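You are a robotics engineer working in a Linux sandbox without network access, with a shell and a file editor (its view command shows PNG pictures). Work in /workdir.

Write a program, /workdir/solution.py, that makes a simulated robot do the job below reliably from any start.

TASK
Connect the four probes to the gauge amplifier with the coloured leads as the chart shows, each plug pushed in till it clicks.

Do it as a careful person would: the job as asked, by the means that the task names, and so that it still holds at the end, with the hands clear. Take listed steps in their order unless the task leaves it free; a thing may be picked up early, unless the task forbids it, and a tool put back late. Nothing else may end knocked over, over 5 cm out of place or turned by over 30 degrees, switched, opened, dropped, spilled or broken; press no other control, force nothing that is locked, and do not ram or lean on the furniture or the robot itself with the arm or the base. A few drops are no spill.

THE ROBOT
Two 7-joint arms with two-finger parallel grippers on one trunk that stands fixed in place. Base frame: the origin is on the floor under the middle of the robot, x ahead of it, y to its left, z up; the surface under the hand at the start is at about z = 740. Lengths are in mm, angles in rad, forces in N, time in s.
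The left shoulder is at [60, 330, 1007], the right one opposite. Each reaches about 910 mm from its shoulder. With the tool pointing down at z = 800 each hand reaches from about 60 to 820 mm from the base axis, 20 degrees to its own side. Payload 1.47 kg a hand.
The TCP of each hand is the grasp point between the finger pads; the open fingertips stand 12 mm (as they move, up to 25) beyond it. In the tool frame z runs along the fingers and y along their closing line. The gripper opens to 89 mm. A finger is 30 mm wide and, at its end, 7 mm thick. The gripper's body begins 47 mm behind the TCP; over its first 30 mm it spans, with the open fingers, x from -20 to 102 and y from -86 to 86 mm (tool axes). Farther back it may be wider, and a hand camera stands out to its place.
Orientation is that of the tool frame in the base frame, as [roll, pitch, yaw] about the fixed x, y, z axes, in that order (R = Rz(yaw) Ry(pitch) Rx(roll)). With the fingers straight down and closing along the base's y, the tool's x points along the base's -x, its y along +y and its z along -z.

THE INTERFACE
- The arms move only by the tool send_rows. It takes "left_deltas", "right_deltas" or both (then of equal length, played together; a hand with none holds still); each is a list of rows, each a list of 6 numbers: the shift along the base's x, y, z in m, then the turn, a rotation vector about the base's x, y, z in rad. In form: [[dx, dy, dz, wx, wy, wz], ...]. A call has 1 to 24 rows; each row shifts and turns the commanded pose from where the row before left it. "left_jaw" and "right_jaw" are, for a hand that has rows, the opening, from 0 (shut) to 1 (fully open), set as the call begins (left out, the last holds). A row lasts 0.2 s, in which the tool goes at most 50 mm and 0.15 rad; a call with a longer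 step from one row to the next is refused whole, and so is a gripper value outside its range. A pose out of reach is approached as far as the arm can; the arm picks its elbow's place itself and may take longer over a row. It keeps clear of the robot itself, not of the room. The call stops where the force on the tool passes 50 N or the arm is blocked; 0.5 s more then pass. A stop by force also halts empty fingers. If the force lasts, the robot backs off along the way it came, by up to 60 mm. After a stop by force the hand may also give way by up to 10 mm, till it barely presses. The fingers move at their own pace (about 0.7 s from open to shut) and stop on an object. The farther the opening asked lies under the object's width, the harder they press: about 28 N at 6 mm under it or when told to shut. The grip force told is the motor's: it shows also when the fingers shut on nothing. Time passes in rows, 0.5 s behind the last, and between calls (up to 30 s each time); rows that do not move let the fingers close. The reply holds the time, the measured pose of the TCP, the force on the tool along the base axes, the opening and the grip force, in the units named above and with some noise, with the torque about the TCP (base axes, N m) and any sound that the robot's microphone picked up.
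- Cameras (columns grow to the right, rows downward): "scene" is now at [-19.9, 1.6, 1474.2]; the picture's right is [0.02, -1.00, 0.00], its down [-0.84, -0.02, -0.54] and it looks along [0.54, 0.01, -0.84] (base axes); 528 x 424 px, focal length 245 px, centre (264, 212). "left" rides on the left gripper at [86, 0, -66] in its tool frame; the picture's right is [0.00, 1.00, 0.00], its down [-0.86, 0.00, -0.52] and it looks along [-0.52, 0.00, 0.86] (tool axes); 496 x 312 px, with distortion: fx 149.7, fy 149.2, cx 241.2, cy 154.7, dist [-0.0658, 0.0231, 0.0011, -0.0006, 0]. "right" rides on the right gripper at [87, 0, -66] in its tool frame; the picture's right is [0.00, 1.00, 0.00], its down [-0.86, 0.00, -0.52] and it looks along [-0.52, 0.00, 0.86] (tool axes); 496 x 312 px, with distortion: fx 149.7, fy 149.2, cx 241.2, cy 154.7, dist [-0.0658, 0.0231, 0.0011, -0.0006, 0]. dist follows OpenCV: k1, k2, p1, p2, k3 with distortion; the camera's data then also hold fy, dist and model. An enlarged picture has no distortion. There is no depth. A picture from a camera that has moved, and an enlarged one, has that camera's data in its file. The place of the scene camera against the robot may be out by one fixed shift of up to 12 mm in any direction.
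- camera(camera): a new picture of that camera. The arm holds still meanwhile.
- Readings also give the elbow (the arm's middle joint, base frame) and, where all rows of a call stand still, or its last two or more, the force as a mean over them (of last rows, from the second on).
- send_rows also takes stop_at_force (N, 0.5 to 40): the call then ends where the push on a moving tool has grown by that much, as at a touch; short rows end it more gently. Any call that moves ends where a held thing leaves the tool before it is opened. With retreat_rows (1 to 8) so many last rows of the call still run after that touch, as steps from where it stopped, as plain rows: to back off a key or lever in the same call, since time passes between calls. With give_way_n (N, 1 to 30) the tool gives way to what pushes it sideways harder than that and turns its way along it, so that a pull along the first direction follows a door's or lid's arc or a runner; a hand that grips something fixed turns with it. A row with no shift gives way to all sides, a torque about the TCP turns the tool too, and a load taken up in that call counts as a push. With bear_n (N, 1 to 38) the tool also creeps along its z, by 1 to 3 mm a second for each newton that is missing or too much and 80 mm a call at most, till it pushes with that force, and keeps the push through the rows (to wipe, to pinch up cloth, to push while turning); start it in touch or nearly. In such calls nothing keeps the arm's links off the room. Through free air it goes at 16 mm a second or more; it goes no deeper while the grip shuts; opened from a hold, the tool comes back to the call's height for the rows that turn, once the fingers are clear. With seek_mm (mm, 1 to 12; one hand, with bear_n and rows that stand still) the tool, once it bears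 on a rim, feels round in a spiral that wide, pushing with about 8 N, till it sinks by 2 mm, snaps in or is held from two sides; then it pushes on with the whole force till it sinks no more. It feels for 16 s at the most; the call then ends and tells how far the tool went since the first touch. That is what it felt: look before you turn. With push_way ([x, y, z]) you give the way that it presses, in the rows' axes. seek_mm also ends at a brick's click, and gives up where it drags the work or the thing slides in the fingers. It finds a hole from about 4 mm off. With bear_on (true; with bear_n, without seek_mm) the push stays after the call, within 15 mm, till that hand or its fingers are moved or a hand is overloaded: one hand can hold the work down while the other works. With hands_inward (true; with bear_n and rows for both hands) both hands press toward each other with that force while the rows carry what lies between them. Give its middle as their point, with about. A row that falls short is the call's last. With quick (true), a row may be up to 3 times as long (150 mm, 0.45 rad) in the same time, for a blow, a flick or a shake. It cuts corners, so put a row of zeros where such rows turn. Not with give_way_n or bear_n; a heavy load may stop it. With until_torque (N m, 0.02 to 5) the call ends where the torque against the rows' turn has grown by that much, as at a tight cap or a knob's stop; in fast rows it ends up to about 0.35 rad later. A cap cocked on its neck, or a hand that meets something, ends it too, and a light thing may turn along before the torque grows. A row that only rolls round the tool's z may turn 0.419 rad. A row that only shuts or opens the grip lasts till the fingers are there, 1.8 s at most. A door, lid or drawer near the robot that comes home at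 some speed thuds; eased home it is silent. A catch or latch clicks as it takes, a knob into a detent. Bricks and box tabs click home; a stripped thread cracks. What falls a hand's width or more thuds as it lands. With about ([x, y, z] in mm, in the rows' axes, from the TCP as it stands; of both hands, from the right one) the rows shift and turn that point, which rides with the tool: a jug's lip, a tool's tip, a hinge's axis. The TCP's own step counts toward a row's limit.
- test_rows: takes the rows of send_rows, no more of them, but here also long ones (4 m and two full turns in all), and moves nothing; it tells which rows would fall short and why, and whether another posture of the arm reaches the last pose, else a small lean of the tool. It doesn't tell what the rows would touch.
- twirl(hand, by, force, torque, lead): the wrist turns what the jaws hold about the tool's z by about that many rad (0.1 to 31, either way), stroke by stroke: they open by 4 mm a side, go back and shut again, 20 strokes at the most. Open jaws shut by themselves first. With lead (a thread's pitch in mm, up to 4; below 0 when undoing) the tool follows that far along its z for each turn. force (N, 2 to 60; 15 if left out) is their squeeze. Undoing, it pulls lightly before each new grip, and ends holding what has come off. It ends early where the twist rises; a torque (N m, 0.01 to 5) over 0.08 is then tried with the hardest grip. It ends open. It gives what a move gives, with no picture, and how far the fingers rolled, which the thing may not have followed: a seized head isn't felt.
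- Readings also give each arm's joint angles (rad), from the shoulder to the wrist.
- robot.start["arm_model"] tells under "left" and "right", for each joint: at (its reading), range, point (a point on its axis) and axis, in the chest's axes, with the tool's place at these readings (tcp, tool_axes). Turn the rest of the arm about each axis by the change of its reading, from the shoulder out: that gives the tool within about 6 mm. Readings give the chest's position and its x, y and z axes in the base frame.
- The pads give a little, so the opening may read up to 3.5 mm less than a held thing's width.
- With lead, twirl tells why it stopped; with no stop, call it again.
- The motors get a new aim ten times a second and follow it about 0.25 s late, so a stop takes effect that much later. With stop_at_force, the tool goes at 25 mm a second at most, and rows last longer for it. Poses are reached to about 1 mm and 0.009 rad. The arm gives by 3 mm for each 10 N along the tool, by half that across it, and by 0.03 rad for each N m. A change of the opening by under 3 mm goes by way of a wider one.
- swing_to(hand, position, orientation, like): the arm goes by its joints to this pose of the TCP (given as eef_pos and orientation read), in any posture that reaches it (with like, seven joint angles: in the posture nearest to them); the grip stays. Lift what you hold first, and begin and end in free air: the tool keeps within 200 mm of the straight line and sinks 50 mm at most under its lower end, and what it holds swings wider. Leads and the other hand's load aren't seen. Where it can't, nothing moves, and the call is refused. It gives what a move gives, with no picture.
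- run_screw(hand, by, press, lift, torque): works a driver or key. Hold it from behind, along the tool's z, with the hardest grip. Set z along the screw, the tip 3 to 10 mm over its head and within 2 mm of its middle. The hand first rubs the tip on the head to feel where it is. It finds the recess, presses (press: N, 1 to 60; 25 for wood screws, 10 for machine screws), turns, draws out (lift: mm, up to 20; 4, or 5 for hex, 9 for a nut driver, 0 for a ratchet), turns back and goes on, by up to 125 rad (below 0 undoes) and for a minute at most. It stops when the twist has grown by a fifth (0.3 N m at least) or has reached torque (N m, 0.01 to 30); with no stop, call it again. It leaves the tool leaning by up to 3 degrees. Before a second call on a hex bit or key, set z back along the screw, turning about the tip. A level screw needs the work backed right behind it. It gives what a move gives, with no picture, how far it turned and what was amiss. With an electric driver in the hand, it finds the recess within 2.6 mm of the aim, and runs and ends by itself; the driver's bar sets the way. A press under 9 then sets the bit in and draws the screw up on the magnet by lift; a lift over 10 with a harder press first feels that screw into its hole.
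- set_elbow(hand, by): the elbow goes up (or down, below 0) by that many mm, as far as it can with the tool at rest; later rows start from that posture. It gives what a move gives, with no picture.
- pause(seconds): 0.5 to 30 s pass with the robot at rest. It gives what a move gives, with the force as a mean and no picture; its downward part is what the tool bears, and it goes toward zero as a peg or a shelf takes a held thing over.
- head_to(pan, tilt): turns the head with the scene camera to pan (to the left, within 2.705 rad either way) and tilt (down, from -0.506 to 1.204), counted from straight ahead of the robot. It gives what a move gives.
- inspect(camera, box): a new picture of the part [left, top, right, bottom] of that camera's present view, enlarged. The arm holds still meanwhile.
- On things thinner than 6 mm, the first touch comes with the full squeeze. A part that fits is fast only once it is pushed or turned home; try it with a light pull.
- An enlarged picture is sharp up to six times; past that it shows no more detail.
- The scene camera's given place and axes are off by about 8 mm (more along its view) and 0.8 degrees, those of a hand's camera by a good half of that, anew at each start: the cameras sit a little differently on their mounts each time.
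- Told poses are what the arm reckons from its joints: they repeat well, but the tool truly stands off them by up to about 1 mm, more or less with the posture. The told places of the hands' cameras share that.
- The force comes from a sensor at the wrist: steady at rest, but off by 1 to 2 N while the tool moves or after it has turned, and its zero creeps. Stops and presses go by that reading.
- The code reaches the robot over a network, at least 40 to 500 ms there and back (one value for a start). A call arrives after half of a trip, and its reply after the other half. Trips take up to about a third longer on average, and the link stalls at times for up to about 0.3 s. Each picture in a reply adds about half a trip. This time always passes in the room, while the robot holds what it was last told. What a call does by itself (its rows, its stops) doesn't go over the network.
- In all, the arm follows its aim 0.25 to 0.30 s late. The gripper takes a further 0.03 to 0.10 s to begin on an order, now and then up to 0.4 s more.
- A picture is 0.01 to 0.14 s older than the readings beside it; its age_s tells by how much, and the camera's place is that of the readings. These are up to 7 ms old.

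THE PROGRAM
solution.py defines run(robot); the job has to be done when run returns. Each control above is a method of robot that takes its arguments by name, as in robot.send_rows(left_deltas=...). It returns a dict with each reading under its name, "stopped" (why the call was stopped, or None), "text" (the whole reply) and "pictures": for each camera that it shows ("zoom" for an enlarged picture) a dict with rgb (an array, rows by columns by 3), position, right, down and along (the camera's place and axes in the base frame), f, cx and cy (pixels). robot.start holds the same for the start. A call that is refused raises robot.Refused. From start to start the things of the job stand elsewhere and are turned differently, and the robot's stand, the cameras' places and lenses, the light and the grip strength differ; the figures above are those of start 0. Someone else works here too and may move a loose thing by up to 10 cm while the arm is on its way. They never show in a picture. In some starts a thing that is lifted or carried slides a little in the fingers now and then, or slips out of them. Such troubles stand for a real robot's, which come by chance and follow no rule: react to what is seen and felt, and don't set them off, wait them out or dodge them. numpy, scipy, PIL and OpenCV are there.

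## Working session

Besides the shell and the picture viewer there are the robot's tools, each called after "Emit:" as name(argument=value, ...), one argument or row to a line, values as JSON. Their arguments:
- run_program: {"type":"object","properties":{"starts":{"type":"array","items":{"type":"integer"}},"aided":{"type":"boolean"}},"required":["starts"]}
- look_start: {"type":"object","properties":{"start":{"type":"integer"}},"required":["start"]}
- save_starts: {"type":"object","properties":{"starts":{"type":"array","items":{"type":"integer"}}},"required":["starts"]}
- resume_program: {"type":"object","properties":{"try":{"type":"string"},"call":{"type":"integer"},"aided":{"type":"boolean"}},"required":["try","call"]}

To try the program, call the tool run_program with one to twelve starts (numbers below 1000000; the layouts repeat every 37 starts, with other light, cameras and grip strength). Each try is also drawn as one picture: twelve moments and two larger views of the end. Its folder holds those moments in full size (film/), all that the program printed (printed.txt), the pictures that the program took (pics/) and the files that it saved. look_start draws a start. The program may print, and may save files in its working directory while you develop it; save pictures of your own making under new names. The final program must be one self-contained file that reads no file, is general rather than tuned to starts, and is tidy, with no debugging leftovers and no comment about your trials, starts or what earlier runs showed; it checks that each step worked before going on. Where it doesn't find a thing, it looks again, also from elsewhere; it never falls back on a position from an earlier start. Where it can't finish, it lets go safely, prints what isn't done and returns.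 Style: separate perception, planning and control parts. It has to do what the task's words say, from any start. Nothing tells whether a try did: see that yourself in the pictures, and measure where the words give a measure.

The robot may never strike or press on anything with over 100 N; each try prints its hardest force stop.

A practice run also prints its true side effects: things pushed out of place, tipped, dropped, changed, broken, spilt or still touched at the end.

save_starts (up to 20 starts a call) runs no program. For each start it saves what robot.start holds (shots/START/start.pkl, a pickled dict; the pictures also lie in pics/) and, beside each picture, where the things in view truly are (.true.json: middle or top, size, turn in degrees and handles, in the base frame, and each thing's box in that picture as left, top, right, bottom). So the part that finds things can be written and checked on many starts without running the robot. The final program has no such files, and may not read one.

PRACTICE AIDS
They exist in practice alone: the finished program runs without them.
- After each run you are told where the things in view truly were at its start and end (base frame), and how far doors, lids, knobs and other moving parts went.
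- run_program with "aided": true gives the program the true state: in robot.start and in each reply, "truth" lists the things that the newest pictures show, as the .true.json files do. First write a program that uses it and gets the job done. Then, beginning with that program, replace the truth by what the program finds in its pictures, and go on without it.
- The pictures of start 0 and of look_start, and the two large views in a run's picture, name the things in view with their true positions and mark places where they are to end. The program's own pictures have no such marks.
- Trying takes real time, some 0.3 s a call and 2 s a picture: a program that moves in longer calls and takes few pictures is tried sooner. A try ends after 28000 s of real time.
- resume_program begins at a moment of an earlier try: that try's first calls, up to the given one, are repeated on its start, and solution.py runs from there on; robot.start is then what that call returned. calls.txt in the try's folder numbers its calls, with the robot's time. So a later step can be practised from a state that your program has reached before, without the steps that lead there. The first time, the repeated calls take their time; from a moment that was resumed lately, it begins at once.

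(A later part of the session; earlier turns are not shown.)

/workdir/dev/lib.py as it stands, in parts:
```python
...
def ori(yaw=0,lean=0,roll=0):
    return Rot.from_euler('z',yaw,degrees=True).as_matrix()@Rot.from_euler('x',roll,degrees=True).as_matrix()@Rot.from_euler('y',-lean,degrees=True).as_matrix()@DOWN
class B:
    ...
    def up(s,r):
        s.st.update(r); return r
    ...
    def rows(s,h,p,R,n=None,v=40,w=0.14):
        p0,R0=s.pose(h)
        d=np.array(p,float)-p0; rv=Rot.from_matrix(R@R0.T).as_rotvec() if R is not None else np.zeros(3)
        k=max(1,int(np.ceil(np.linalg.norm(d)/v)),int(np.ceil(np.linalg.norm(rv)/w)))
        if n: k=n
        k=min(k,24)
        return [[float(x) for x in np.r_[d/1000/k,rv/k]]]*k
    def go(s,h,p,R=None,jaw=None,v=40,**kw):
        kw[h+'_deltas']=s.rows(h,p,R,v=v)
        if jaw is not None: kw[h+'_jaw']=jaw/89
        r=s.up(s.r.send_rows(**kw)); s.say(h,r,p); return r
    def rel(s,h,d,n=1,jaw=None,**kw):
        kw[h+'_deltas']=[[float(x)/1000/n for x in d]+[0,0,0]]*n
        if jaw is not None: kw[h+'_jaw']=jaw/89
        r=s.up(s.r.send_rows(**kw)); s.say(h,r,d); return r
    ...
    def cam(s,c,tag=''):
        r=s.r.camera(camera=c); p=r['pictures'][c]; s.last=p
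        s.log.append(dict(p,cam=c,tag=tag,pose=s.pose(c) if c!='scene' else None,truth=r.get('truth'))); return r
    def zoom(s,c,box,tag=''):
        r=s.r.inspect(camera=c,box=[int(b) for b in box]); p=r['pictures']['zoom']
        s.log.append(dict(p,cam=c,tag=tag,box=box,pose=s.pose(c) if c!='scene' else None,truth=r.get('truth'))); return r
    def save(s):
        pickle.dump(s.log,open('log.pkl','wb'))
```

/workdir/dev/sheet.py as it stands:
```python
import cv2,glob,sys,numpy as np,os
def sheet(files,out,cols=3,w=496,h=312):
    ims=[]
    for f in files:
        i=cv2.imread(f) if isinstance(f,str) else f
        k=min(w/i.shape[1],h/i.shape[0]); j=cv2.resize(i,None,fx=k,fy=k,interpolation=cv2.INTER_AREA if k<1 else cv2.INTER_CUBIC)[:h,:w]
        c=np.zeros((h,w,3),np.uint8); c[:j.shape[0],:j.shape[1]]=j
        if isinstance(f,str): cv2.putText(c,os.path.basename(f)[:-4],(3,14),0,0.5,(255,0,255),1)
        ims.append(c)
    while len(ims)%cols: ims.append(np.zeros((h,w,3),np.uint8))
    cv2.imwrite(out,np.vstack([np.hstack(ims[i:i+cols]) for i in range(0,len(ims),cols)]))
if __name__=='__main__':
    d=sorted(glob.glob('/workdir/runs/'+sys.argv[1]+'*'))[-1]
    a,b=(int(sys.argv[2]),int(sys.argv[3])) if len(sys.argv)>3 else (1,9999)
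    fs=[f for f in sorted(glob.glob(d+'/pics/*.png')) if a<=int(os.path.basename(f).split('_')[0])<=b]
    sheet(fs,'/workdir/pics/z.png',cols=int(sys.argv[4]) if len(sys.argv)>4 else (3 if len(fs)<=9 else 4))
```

```bash
cd /workdir; cut -c1-220 runs/009*/printed.txt | head -16
cat > dev/e5.py <<'E'
def run(robot):
    b=B(robot); h='right'
    b.go('left',[350,350,950],ori())
    b.say=lambda *a:None
    for ya,ro,le,jaw,z in ((0,0,0,14,850),(0,0,0,14,805),(0,0,0,14,785),(-90,0,0,26,870),(-90,0,0,26,850),(-90,0,0,26,835),(-90,0,0,26,820),(-90,0,0,26,805),(-90,0,0,26,785),(-90,0,0,0,785),(-90,0,0,40,785),(-45,0,0,26,785),(-90,12,0,26,785),(-90,25,0,0,785),(-90,35,0,0,785)):
        R=ori(ya,le,ro)
        x=455 if ya==0 else 415
        b.go(h,[x-10,-160,z],R,jaw=jaw)
        r=b.rel(h,[110,0,0],n=24,stop_at_force=3.5)
        print((ya,ro,le,jaw,z),r[h+'_eef_pos'],r[h+'_wrist_force'],bool(r['stopped']),np.round(R[:,2],2))
        b.rel(h,[-60,0,0],n=2)
    b.go(h,[350,-60,1000],ori(0,90),jaw=26)
    b.cam('scene')
    b.zoom('scene',[240,150,360,280])
E
cat dev/lib.py dev/e5.py > solution.py
```

```text
(0, 0, 0, 0) [-4.7 -0.2 -0.4] [-0.4  0.2  0. ] [0.0, 0.0, -0.1] False
(1.5, 0, 0, 0) [-4.7  1.2  0.2] [0.8 0.5 0.1] [0.5, -0.4, 0.0] False
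(2.5, 0, 0, 0) [-4.7  1.9  0.1] [ 3.9  0.4 -0.1] [0.5, -2.1, -0.5] False
(3.5, 0, 0, 0) [-5.   4.3  0.1] [2.3 0.4 0.1] [0.1, -2.7, -0.4] False
(-1.5, 0, 0, 0) [-5.6 -1.  -0.4] [ 2.8  0.4 -0.1] [-0.5, 2.6, 0.6] False
(-2.5, 0, 0, 0) [-5.3 -2.1  0.2] [ 2.   0.3 -0.5] [0.7, 2.1, -0.1] False
(0, 1.5, 0, 0) [-5.2  0.1  1.6] [ 3.9  0.2 -0.1] [0.3, -0.8, -3.4] False
(0, 2.5, 0, 0) [-5.1 -0.3  1.9] [0.8 0.4 0.6] [0.5, -0.8, -2.9] False
(0, 3.5, 0, 0) [-5.  -0.4  4. ] [0.5 0.3 0.9] [-0.8, 1.5, -2.3] False
(0, -1.5, 0, 0) [-4.8  0.4 -0.6] [ 0.8  0.6 -1. ] [-1.1, 0.4, 0.6] False
(0, -2.5, 0, 0) [-5.6  0.7 -2.7] [-0.2  0.2 -2.1] [-1.0, 0.5, 0.9] False
(0, 0, 8, 0) [-4.5  0.5 -0. ] [-0.   0.2  0.6] [0.1, 0.2, -0.1] False
(0, 0, 15, 0) [-4.9  1.   0.2] [-0.2  0.3  0.6] [0.1, 0.4, 0.2] False
(0, 0, 0, 10) [-4.6  0.7 -0.1] [0.1 0.4 0.3] [0.5, -0.3, 0.1] False
107.8 left [470.  114.  867.5] -> [470.8, 114.3, 868.1] [3.138, -0.002, -3.142] F [0.2, 0.1, -0.2] T [-0.01, 0.04, 0.0] gap 13.4 28.1 []
108.8 left [470.  114.  867.5] -> [469.5, 113.1, 867.5] [-3.137, -0.002, -3.141] F [0.3, 0.2, -0.4] T [-0.01, 0.04, -0.01] gap 13.4 28.0 []
```

Emit:
run_program(
  starts=[0],
  aided=true,
)

```text
start 0: the program ran to its end; ended at 94 s after 49 calls; force stops 0; side effects: none; picture: runs/010_start0/film.png
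truly, at the start (base frame, mm): red lead middle [415.0, 41.0, 745.0]; red plug middle [392.0, 324.0, 747.0], turned 179.0 degrees; red plug middle [451.0, -241.0, 747.0], turned 1.0 degrees; yellow lead middle [305.0, 79.0, 742.0]; yellow plug middle [310.0, 365.0, 747.0], turned 3.0 degrees; yellow plug middle [301.0, -207.0, 747.0], turned 3.0 degrees; blue lead middle [438.0, 76.0, 742.0]; blue plug middle [444.0, 354.0, 747.0], turned 178.0 degrees; blue plug middle [435.0, -202.0, 747.0], turned 0.0 degrees; green lead middle [363.0, -60.0, 743.0]; green plug middle [325.0, 215.0, 747.0], turned -172.0 degrees; green plug middle [410.0, -333.0, 747.0], turned 11.0 degrees; wiring chart middle [765.0, -63.0, 908.0], turned -89.0 degrees
truly, at the end (base frame, mm): red lead middle [415.0, 41.0, 745.0]; red plug middle [392.0, 324.0, 747.0], turned 179.0 degrees; red plug middle [451.0, -241.0, 747.0], turned 1.0 degrees; yellow lead middle [305.0, 79.0, 742.0]; yellow plug middle [310.0, 365.0, 747.0], turned 3.0 degrees; yellow plug middle [301.0, -207.0, 747.0], turned 3.0 degrees; blue lead middle [438.0, 76.0, 742.0]; blue plug middle [444.0, 354.0, 747.0], turned 178.0 degrees; blue plug middle [435.0, -202.0, 747.0], turned 0.0 degrees; green lead middle [363.0, -60.0, 743.0]; green plug middle [325.0, 215.0, 747.0], turned -172.0 degrees; green plug middle [410.0, -333.0, 747.0], turned 11.0 degrees; wiring chart middle [765.0, -63.0, 908.0], turned -89.0 degrees
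2.2 left [350 350 950] -> [349.6, 350.4, 949.9] [-3.142, 0.0, 3.142] F [0.1, 0.0, -0.2] T [0.01, 0.01, -0.01] gap 89.0 0.1 []
(0, 0, 0, 14, 850) [490.1, -159.8, 849.6] [-0.8, -0.3, 0.9] True [ 0.  0. -1.]
(0, 0, 0, 14, 805) [485.2, -160.0, 805.2] [-1.2, -0.2, 1.5] True [ 0.  0. -1.]
(0, 0, 0, 14, 785) [481.6, -159.5, 785.6] [-0.6, 0.2, 0.0] True [ 0.  0. -1.]
(-90, 0, 0, 26, 870) [478.4, -160.1, 869.6] [-1.5, -0.8, 0.4] True [ 0.  0. -1.]
(-90, 0, 0, 26, 850) [478.3, -160.1, 850.1] [-1.0, 0.1, 0.1] True [ 0.  0. -1.]
(-90, 0, 0, 26, 835) [472.9, -159.9, 835.6] [-0.9, -0.8, 1.7] True [ 0.  0. -1.]
(-90, 0, 0, 26, 820) [452.9, -160.1, 820.6] [0.0, 0.1, 0.3] True [ 0.  0. -1.]
(-90, 0, 0, 26, 805) [441.0, -159.9, 805.5] [-0.8, 0.2, 0.9] True [ 0.  0. -1.]
(-90, 0, 0, 26, 785) [441.1, -160.3, 785.4] [-1.3, -0.3, 1.1] True [ 0.  0. -1.]
(-90, 0, 0, 0, 785) [453.4, -160.1, 784.4] [-1.3, -0.4, 1.2] True [ 0.  0. -1.]
(-90, 0, 0, 40, 785) [435.1, -159.3, 785.8] [-1.2, 0.3, 0.2] True [ 0.  0. -1.]
(-45, 0, 0, 26, 785) [455.7, -160.5, 784.9] [-0.4, 0.0, 0.5] True [ 0.  0. -1.]
(-90, 12, 0, 26, 785) [451.7, -160.4, 786.0] [-0.3, -0.2, 0.0] True [ 0.21  0.   -0.98]
(-90, 25, 0, 0, 785) [474.8, -159.6, 786.2] [-0.7, 0.6, -0.1] True [ 0.42  0.   -0.91]
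(-90, 35, 0, 0, 785) [485.2, -160.0, 785.1] [-1.4, -0.5, 1.0] True [ 0.57  0.   -0.82]
```

```bash
cd /workdir; python3 dev/sheet.py 010
```

```text
(no output)
```

View /workdir/pics/z.png

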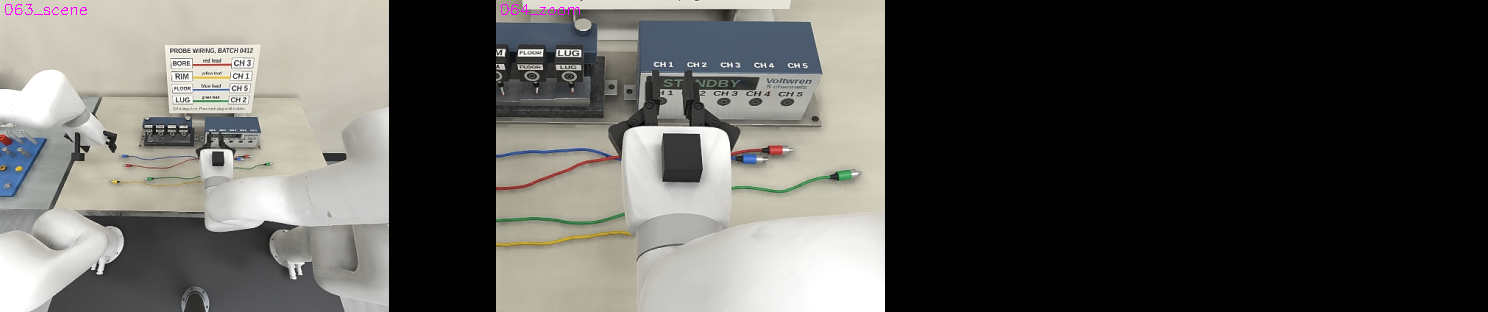

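```bash
cd /workdir; pip list 2>/dev/null | head -40 | tr '\n' ';' | tr -s ' '; cat > dev/e6.py <<'E'
def run(robot):
    b=B(robot)
    b.up(robot.send_rows(left_deltas=b.rows('left',[350,450,1020],ori(30),n=10),right_deltas=b.rows('right',[350,-450,1020],ori(-30),n=10),left_jaw=0.3,right_jaw=0.3))
    robot.head_to(pan=0,tilt=0.95)
    b.cam('scene','over'); p=b.last
    def proj(P):
        d=np.array(P)-p['position']; z=d@p['along']
        return np.array([p['cx']+p['f']*d@p['right']/z, p['cy']+p['f']*d@p['down']/z])
    def zoom(pts,tag):
        q=np.array([proj(P) for P in pts]); b.zoom('scene',[*np.maximum(q.min(0),0),*np.minimum(q.max(0),[528,424])],tag)
    im=p['rgb'].astype(float)+5
    u,v=proj([350,0,740]).astype(int); im/=np.median(im[v-20:v+20,u-80:u+80].reshape(-1,3),0)
    m=((im[...,2]/im[...,0]>1.35)&(im.max(2)>0.2)).astype(np.uint8)
    m=cv2.morphologyEx(m,cv2.MORPH_OPEN,np.ones((5,9),np.uint8))
    n,l,st,c=cv2.connectedComponentsWithStats(m); best=None
    for i in range(1,n):
        d=p['along']+p['right']*(c[i,0]-p['cx'])/p['f']+p['down']*(c[i,1]-p['cy'])/p['f']
        P=p['position']+d*(852-p['position'][2])/d[2]
        if 400<P[0]<800 and -450<P[1]<200 and (best is None or st[i,4]>best[0]): best=(st[i,4],P)
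    A=best[1]
    zoom([A+[-50,140,-60],A+[-50,-140,-20]],'amp')
    zoom([A+[-50,440,-40],A+[-50,160,0]],'probe')
    zoom([A+[150,400,0],A+[280,-220,230]],'chart')
    zoom([[400,600,747],[460,-30,747]],'L')
    zoom([[400,-600,747],[460,30,747]],'R')
    b.save()
E
cat dev/lib.py dev/e6.py > solution.py
```

```text
(no output)
```

Emit:
run_program(
  starts=[1,3,5,8,12,15,17,21,26,28],
  aided=true,
)

```text
start 1: the program ran to its end; ended at 6 s after 8 calls; force stops 0; side effects: none; picture: runs/011_start1/film.png
truly, at the start (base frame, mm): red lead middle [481.0, -24.0, 742.0]; red plug middle [475.0, 262.0, 747.0], turned -179.0 degrees; red plug middle [491.0, -309.0, 747.0], turned 2.0 degrees; yellow lead middle [363.0, 18.0, 742.0]; yellow plug middle [346.0, 304.0, 747.0], turned 7.0 degrees; yellow plug middle [380.0, -267.0, 747.0], turned 7.0 degrees; blue lead middle [551.0, -106.0, 744.0]; blue plug middle [585.0, 165.0, 747.0], turned 163.0 degrees; blue plug middle [559.0, -383.0, 747.0], turned 4.0 degrees; green lead middle [544.0, 64.0, 743.0]; green plug middle [539.0, 340.0, 747.0], turned 0.0 degrees; green plug middle [575.0, -205.0, 747.0], turned -149.0 degrees
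truly, at the end (base frame, mm): red lead middle [481.0, -24.0, 742.0]; red plug middle [475.0, 262.0, 747.0], turned -179.0 degrees; red plug middle [491.0, -309.0, 747.0], turned 2.0 degrees; yellow lead middle [363.0, 18.0, 742.0]; yellow plug middle [346.0, 304.0, 747.0], turned 7.0 degrees; yellow plug middle [380.0, -267.0, 747.0], turned 7.0 degrees; blue lead middle [551.0, -106.0, 744.0]; blue plug middle [585.0, 165.0, 747.0], turned 163.0 degrees; blue plug middle [559.0, -383.0, 747.0], turned 4.0 degrees; green lead middle [544.0, 64.0, 743.0]; green plug middle [539.0, 340.0, 747.0], turned 0.0 degrees; green plug middle [575.0, -205.0, 747.0], turned -149.0 degrees

start 3: the program ran to its end; ended at 5 s after 8 calls; force stops 0; side effects: none; picture: runs/011_start3/film.png
truly, at the start (base frame, mm): red lead middle [479.0, 43.0, 743.0]; red plug middle [528.0, 325.0, 747.0], turned 161.0 degrees; red plug middle [440.0, -238.0, 747.0], turned 176.0 degrees; yellow lead middle [346.0, 71.0, 742.0]; yellow plug middle [379.0, 355.0, 747.0], turned -3.0 degrees; yellow plug middle [313.0, -213.0, 747.0], turned -3.0 degrees; blue lead middle [464.0, -32.0, 743.0]; blue plug middle [427.0, 240.0, 747.0], turned 8.0 degrees; blue plug middle [461.0, -307.0, 747.0], turned 1.0 degrees; green lead middle [436.0, 92.0, 742.0]; green plug middle [489.0, 365.0, 747.0], turned 164.0 degrees; green plug middle [390.0, -181.0, 747.0], turned -6.0 degrees
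truly, at the end (base frame, mm): red lead middle [479.0, 43.0, 743.0]; red plug middle [528.0, 325.0, 747.0], turned 161.0 degrees; red plug middle [440.0, -238.0, 747.0], turned 176.0 degrees; yellow lead middle [346.0, 71.0, 742.0]; yellow plug middle [379.0, 355.0, 747.0], turned -3.0 degrees; yellow plug middle [313.0, -213.0, 747.0], turned -3.0 degrees; blue lead middle [464.0, -32.0, 743.0]; blue plug middle [427.0, 240.0, 747.0], turned 8.0 degrees; blue plug middle [461.0, -307.0, 747.0], turned 1.0 degrees; green lead middle [436.0, 92.0, 742.0]; green plug middle [489.0, 365.0, 747.0], turned 164.0 degrees; green plug middle [390.0, -181.0, 747.0], turned -6.0 degrees; data tag middle [410.0, 810.0, 757.0], turned -90.0 degrees

start 5: the program ran to its end; ended at 7 s after 8 calls; force stops 0; side effects: none; picture: runs/011_start5/film.png
truly, at the start (base frame, mm): red lead middle [495.0, 204.0, 742.0]; red plug middle [564.0, 482.0, 747.0], turned 165.0 degrees; red plug middle [425.0, -72.0, 747.0], turned -14.0 degrees; yellow lead middle [319.0, 192.0, 742.0]; yellow plug middle [320.0, 478.0, 747.0], turned 4.0 degrees; yellow plug middle [319.0, -94.0, 747.0], turned 4.0 degrees; blue lead middle [450.0, 153.0, 744.0]; blue plug middle [436.0, 428.0, 747.0], turned 177.0 degrees; blue plug middle [469.0, -123.0, 747.0], turned 3.0 degrees; green lead middle [418.0, 144.0, 742.0]; green plug middle [492.0, 409.0, 747.0], turned 163.0 degrees; green plug middle [359.0, -126.0, 747.0], turned -13.0 degrees; wiring chart middle [809.0, 90.0, 908.0], turned -90.0 degrees
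truly, at the end (base frame, mm): red lead middle [495.0, 204.0, 742.0]; red plug middle [564.0, 482.0, 747.0], turned 165.0 degrees; red plug middle [425.0, -72.0, 747.0], turned -14.0 degrees; yellow lead middle [319.0, 192.0, 742.0]; yellow plug middle [320.0, 478.0, 747.0], turned 4.0 degrees; yellow plug middle [319.0, -94.0, 747.0], turned 4.0 degrees; blue lead middle [450.0, 153.0, 744.0]; blue plug middle [436.0, 428.0, 747.0], turned 177.0 degrees; blue plug middle [469.0, -123.0, 747.0], turned 3.0 degrees; green lead middle [418.0, 144.0, 742.0]; green plug middle [492.0, 409.0, 747.0], turned 163.0 degrees; green plug middle [359.0, -126.0, 747.0], turned -13.0 degrees

start 8: the program ran to its end; ended at 5 s after 8 calls; force stops 0; side effects: none; picture: runs/011_start8/film.png
truly, at the start (base frame, mm): red lead middle [474.0, -162.0, 742.0]; red plug middle [467.0, 124.0, 747.0], turned 178.0 degrees; red plug middle [486.0, -447.0, 747.0], turned 3.0 degrees; yellow lead middle [257.0, -156.0, 742.0]; yellow plug middle [294.0, 128.0, 747.0], turned -4.0 degrees; yellow plug middle [221.0, -439.0, 747.0], turned -3.0 degrees; blue lead middle [444.0, 36.0, 742.0]; blue plug middle [456.0, 313.0, 747.0], turned 176.0 degrees; blue plug middle [435.0, -242.0, 747.0], turned -1.0 degrees; green lead middle [400.0, -61.0, 743.0]; green plug middle [479.0, 202.0, 747.0], turned -28.0 degrees; green plug middle [349.0, -331.0, 747.0], turned -1.0 degrees; wiring chart middle [759.0, -60.0, 908.0], turned -90.0 degrees
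truly, at the end (base frame, mm): red lead middle [474.0, -162.0, 742.0]; red plug middle [467.0, 124.0, 747.0], turned 178.0 degrees; red plug middle [486.0, -447.0, 747.0], turned 3.0 degrees; yellow lead middle [257.0, -156.0, 742.0]; yellow plug middle [294.0, 128.0, 747.0], turned -4.0 degrees; yellow plug middle [221.0, -439.0, 747.0], turned -3.0 degrees; blue lead middle [444.0, 36.0, 742.0]; blue plug middle [456.0, 313.0, 747.0], turned 176.0 degrees; blue plug middle [435.0, -242.0, 747.0], turned -1.0 degrees; green lead middle [400.0, -61.0, 743.0]; green plug middle [479.0, 202.0, 747.0], turned -28.0 degrees; green plug middle [349.0, -331.0, 747.0], turned -1.0 degrees; rest post middle [435.0, 760.0, 778.0], turned -90.0 degrees; data tag middle [360.0, 760.0, 757.0], turned -90.0 degrees; clamp sleeve middle [510.0, 760.0, 801.0], turned -90.0 degrees

start 12: the program ran to its end; ended at 5 s after 8 calls; force stops 0; side effects: none; picture: runs/011_start12/film.png
truly, at the start (base frame, mm): red lead middle [383.0, 27.0, 742.0]; red plug middle [390.0, 313.0, 747.0], turned 178.0 degrees; red plug middle [380.0, -258.0, 747.0], turned 0.0 degrees; yellow lead middle [348.0, -93.0, 744.0]; yellow plug middle [481.0, 111.0, 749.0], turned 64.0 degrees; yellow plug middle [339.0, -369.0, 747.0], turned 0.0 degrees; blue lead middle [445.0, 18.0, 742.0]; blue plug middle [425.0, 295.0, 747.0], turned -177.0 degrees; blue plug middle [470.0, -259.0, 747.0], turned 6.0 degrees; green lead middle [321.0, 33.0, 742.0]; green plug middle [318.0, 308.0, 747.0], turned -170.0 degrees; green plug middle [300.0, -241.0, 747.0], turned 6.0 degrees; wiring chart middle [765.0, 9.0, 908.0], turned -92.0 degrees
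truly, at the end (base frame, mm): red lead middle [383.0, 27.0, 742.0]; red plug middle [390.0, 313.0, 747.0], turned 178.0 degrees; red plug middle [380.0, -258.0, 747.0], turned 0.0 degrees; yellow lead middle [348.0, -93.0, 744.0]; yellow plug middle [481.0, 111.0, 749.0], turned 64.0 degrees; yellow plug middle [339.0, -369.0, 747.0], turned 0.0 degrees; blue lead middle [445.0, 18.0, 742.0]; blue plug middle [425.0, 295.0, 747.0], turned -177.0 degrees; blue plug middle [470.0, -259.0, 747.0], turned 6.0 degrees; green lead middle [321.0, 33.0, 742.0]; green plug middle [318.0, 308.0, 747.0], turned -170.0 degrees; green plug middle [300.0, -241.0, 747.0], turned 6.0 degrees; rest post middle [435.0, 810.0, 778.0], turned -90.0 degrees

start 15: the program ran to its end; ended at 5 s after 8 calls; force stops 0; side effects: none; picture: runs/011_start15/film.png
truly, at the start (base frame, mm): red lead middle [448.0, 82.0, 742.0]; red plug middle [452.0, 369.0, 747.0], turned 179.0 degrees; red plug middle [449.0, -203.0, 747.0], turned 1.0 degrees; yellow lead middle [310.0, -138.0, 743.0]; yellow plug middle [259.0, 141.0, 747.0], turned 11.0 degrees; yellow plug middle [365.0, -415.0, 747.0], turned -177.0 degrees; blue lead middle [406.0, -93.0, 743.0]; blue plug middle [396.0, 184.0, 747.0], turned -178.0 degrees; blue plug middle [420.0, -370.0, 747.0], turned 3.0 degrees; green lead middle [352.0, -30.0, 743.0]; green plug middle [353.0, 246.0, 747.0], turned 1.0 degrees; green plug middle [351.0, -303.0, 748.0], turned -158.0 degrees
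truly, at the end (base frame, mm): red lead middle [448.0, 82.0, 742.0]; red plug middle [452.0, 369.0, 747.0], turned 179.0 degrees; red plug middle [449.0, -203.0, 747.0], turned 1.0 degrees; yellow lead middle [310.0, -138.0, 743.0]; yellow plug middle [259.0, 141.0, 747.0], turned 11.0 degrees; yellow plug middle [365.0, -415.0, 747.0], turned -177.0 degrees; blue lead middle [406.0, -93.0, 743.0]; blue plug middle [396.0, 184.0, 747.0], turned -178.0 degrees; blue plug middle [420.0, -370.0, 747.0], turned 3.0 degrees; green lead middle [352.0, -30.0, 743.0]; green plug middle [353.0, 246.0, 747.0], turned 1.0 degrees; green plug middle [351.0, -303.0, 748.0], turned -158.0 degrees; rest post middle [435.0, 810.0, 778.0], turned -90.0 degrees; data tag middle [360.0, 810.0, 757.0], turned -90.0 degrees

start 17: the program ran to its end; ended at 7 s after 8 calls; force stops 0; side effects: none; picture: runs/011_start17/film.png
truly, at the start (base frame, mm): red lead middle [409.0, 18.0, 742.0]; red plug middle [467.0, 296.0, 747.0], turned 164.0 degrees; red plug middle [387.0, -265.0, 747.0], turned -2.0 degrees; yellow lead middle [275.0, -234.0, 742.0]; yellow plug middle [236.0, 49.0, 747.0], turned 12.0 degrees; yellow plug middle [315.0, -517.0, 747.0], turned 12.0 degrees; blue lead middle [433.0, -106.0, 743.0]; blue plug middle [458.0, 168.0, 747.0], turned 170.0 degrees; blue plug middle [412.0, -382.0, 747.0], turned -6.0 degrees; green lead middle [357.0, -153.0, 742.0]; green plug middle [343.0, 125.0, 747.0], turned 161.0 degrees; green plug middle [372.0, -430.0, 747.0], turned 7.0 degrees; wiring chart middle [763.0, -90.0, 908.0], turned -90.0 degrees
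truly, at the end (base frame, mm): red lead middle [409.0, 18.0, 742.0]; red plug middle [467.0, 296.0, 747.0], turned 164.0 degrees; red plug middle [387.0, -265.0, 747.0], turned -2.0 degrees; yellow lead middle [275.0, -234.0, 742.0]; yellow plug middle [236.0, 49.0, 747.0], turned 12.0 degrees; yellow plug middle [315.0, -517.0, 747.0], turned 12.0 degrees; blue lead middle [433.0, -106.0, 743.0]; blue plug middle [458.0, 168.0, 747.0], turned 170.0 degrees; blue plug middle [412.0, -382.0, 747.0], turned -6.0 degrees; green lead middle [357.0, -153.0, 742.0]; green plug middle [343.0, 125.0, 747.0], turned 161.0 degrees; green plug middle [372.0, -430.0, 747.0], turned 7.0 degrees; rest post middle [435.0, 710.0, 778.0], turned -90.0 degrees; data tag middle [360.0, 710.0, 757.0], turned -90.0 degrees; clamp sleeve middle [510.0, 710.0, 801.0], turned -90.0 degrees; rest post middle [435.0, 780.0, 778.0], turned -90.0 degrees

start 21: the program ran to its end; ended at 6 s after 8 calls; force stops 0; side effects: none; picture: runs/011_start21/film.png
truly, at the start (base frame, mm): red lead middle [471.0, 111.0, 742.0]; red plug middle [469.0, 397.0, 747.0], turned 175.0 degrees; red plug middle [476.0, -175.0, 747.0], turned 3.0 degrees; yellow lead middle [507.0, -146.0, 744.0]; yellow plug middle [522.0, 127.0, 747.0], turned 162.0 degrees; yellow plug middle [551.0, -425.0, 747.0], turned 10.0 degrees; blue lead middle [508.0, -39.0, 743.0]; blue plug middle [508.0, 230.0, 747.0], turned 171.0 degrees; blue plug middle [503.0, -307.0, 747.0], turned 9.0 degrees; green lead middle [445.0, 7.0, 742.0]; green plug middle [454.0, 285.0, 747.0], turned 165.0 degrees; green plug middle [438.0, -270.0, 747.0], turned 2.0 degrees
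truly, at the end (base frame, mm): red lead middle [471.0, 111.0, 742.0]; red plug middle [469.0, 397.0, 747.0], turned 175.0 degrees; red plug middle [476.0, -175.0, 747.0], turned 3.0 degrees; yellow lead middle [507.0, -146.0, 744.0]; yellow plug middle [522.0, 127.0, 747.0], turned 162.0 degrees; yellow plug middle [551.0, -425.0, 747.0], turned 10.0 degrees; blue lead middle [508.0, -39.0, 743.0]; blue plug middle [508.0, 230.0, 747.0], turned 171.0 degrees; blue plug middle [503.0, -307.0, 747.0], turned 9.0 degrees; green lead middle [445.0, 7.0, 742.0]; green plug middle [454.0, 285.0, 747.0], turned 165.0 degrees; green plug middle [438.0, -270.0, 747.0], turned 2.0 degrees

start 26: the program ran to its end; ended at 8 s after 8 calls; force stops 0; side effects: none; picture: runs/011_start26/film.png
truly, at the start (base frame, mm): red lead middle [366.0, 33.0, 743.0]; red plug middle [430.0, 304.0, 747.0], turned -40.0 degrees; red plug middle [353.0, -251.0, 747.0], turned 32.0 degrees; yellow lead middle [282.0, 20.0, 742.0]; yellow plug middle [282.0, 306.0, 747.0], turned 4.0 degrees; yellow plug middle [282.0, -266.0, 747.0], turned 4.0 degrees; blue lead middle [443.0, 75.0, 743.0]; blue plug middle [455.0, 348.0, 747.0], turned 179.0 degrees; blue plug middle [404.0, -196.0, 747.0], turned -5.0 degrees; green lead middle [400.0, 212.0, 742.0]; green plug middle [338.0, 482.0, 747.0], turned -170.0 degrees; green plug middle [464.0, -57.0, 747.0], turned 11.0 degrees; wiring chart middle [764.0, 104.0, 908.0], turned -88.0 degrees
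truly, at the end (base frame, mm): red lead middle [366.0, 33.0, 743.0]; red plug middle [430.0, 304.0, 747.0], turned -40.0 degrees; red plug middle [353.0, -251.0, 747.0], turned 32.0 degrees; yellow lead middle [282.0, 20.0, 742.0]; yellow plug middle [282.0, 306.0, 747.0], turned 4.0 degrees; yellow plug middle [282.0, -266.0, 747.0], turned 4.0 degrees; blue lead middle [443.0, 75.0, 743.0]; blue plug middle [455.0, 348.0, 747.0], turned 179.0 degrees; blue plug middle [404.0, -196.0, 747.0], turned -5.0 degrees; green lead middle [400.0, 212.0, 742.0]; green plug middle [338.0, 482.0, 747.0], turned -170.0 degrees; green plug middle [464.0, -57.0, 747.0], turned 11.0 degrees

start 28: the program ran to its end; ended at 9 s after 8 calls; force stops 0; side effects: none; picture: runs/011_start28/film.png
truly, at the start (base frame, mm): red lead middle [430.0, -177.0, 743.0]; red plug middle [372.0, 99.0, 747.0], turned -173.0 degrees; red plug middle [479.0, -454.0, 747.0], turned 1.0 degrees; yellow lead middle [264.0, 0.0, 742.0]; yellow plug middle [286.0, 285.0, 747.0], turned -1.0 degrees; yellow plug middle [243.0, -285.0, 747.0], turned 0.0 degrees; blue lead middle [392.0, -63.0, 745.0]; blue plug middle [400.0, 214.0, 747.0], turned -2.0 degrees; blue plug middle [402.0, -339.0, 747.0], turned -175.0 degrees; green lead middle [420.0, -128.0, 742.0]; green plug middle [445.0, 144.0, 747.0], turned 16.0 degrees; green plug middle [441.0, -402.0, 747.0], turned 10.0 degrees; wiring chart middle [763.0, -222.0, 908.0], turned -92.0 degrees
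truly, at the end (base frame, mm): red lead middle [430.0, -177.0, 743.0]; red plug middle [372.0, 99.0, 747.0], turned -173.0 degrees; red plug middle [479.0, -454.0, 747.0], turned 1.0 degrees; yellow lead middle [264.0, 0.0, 742.0]; yellow plug middle [286.0, 285.0, 747.0], turned -1.0 degrees; yellow plug middle [243.0, -285.0, 747.0], turned 0.0 degrees; blue lead middle [392.0, -63.0, 745.0]; blue plug middle [400.0, 214.0, 747.0], turned -2.0 degrees; blue plug middle [402.0, -339.0, 747.0], turned -175.0 degrees; green lead middle [420.0, -128.0, 742.0]; green plug middle [445.0, 144.0, 747.0], turned 16.0 degrees; green plug middle [441.0, -402.0, 747.0], turned 10.0 degrees; rest post middle [435.0, 710.0, 778.0], turned -90.0 degrees; data tag middle [360.0, 710.0, 757.0], turned -90.0 degrees; clamp sleeve middle [510.0, 710.0, 801.0], turned -90.0 degrees; rest post middle [435.0, 780.0, 778.0], turned -90.0 degrees
```

```bash
cd /workdir; ls runs; cat > dev/v1.py <<'E'
import pickle,glob,sys
sys.path.insert(0,'dev')
from sheet import sheet
ims=[]
for d in sorted(glob.glob('runs/0*/log.pkl')):
    L=pickle.load(open(d,'rb'))
    ims+=[l['rgb'][...,::-1] for l in L if l['tag'] in sys.argv[1:]]
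sheet(ims,'pics/z.png',6,320,257)
E
python3 dev/v1.py amp probe chart
```

```text
002_start1
004_start0
005_start0
006_start0
007_start0
008_start0
009_start0
010_start0
011_start1
011_start12
011_start15
011_start17
011_start21
011_start26
011_start28
011_start3
011_start5
011_start8
```

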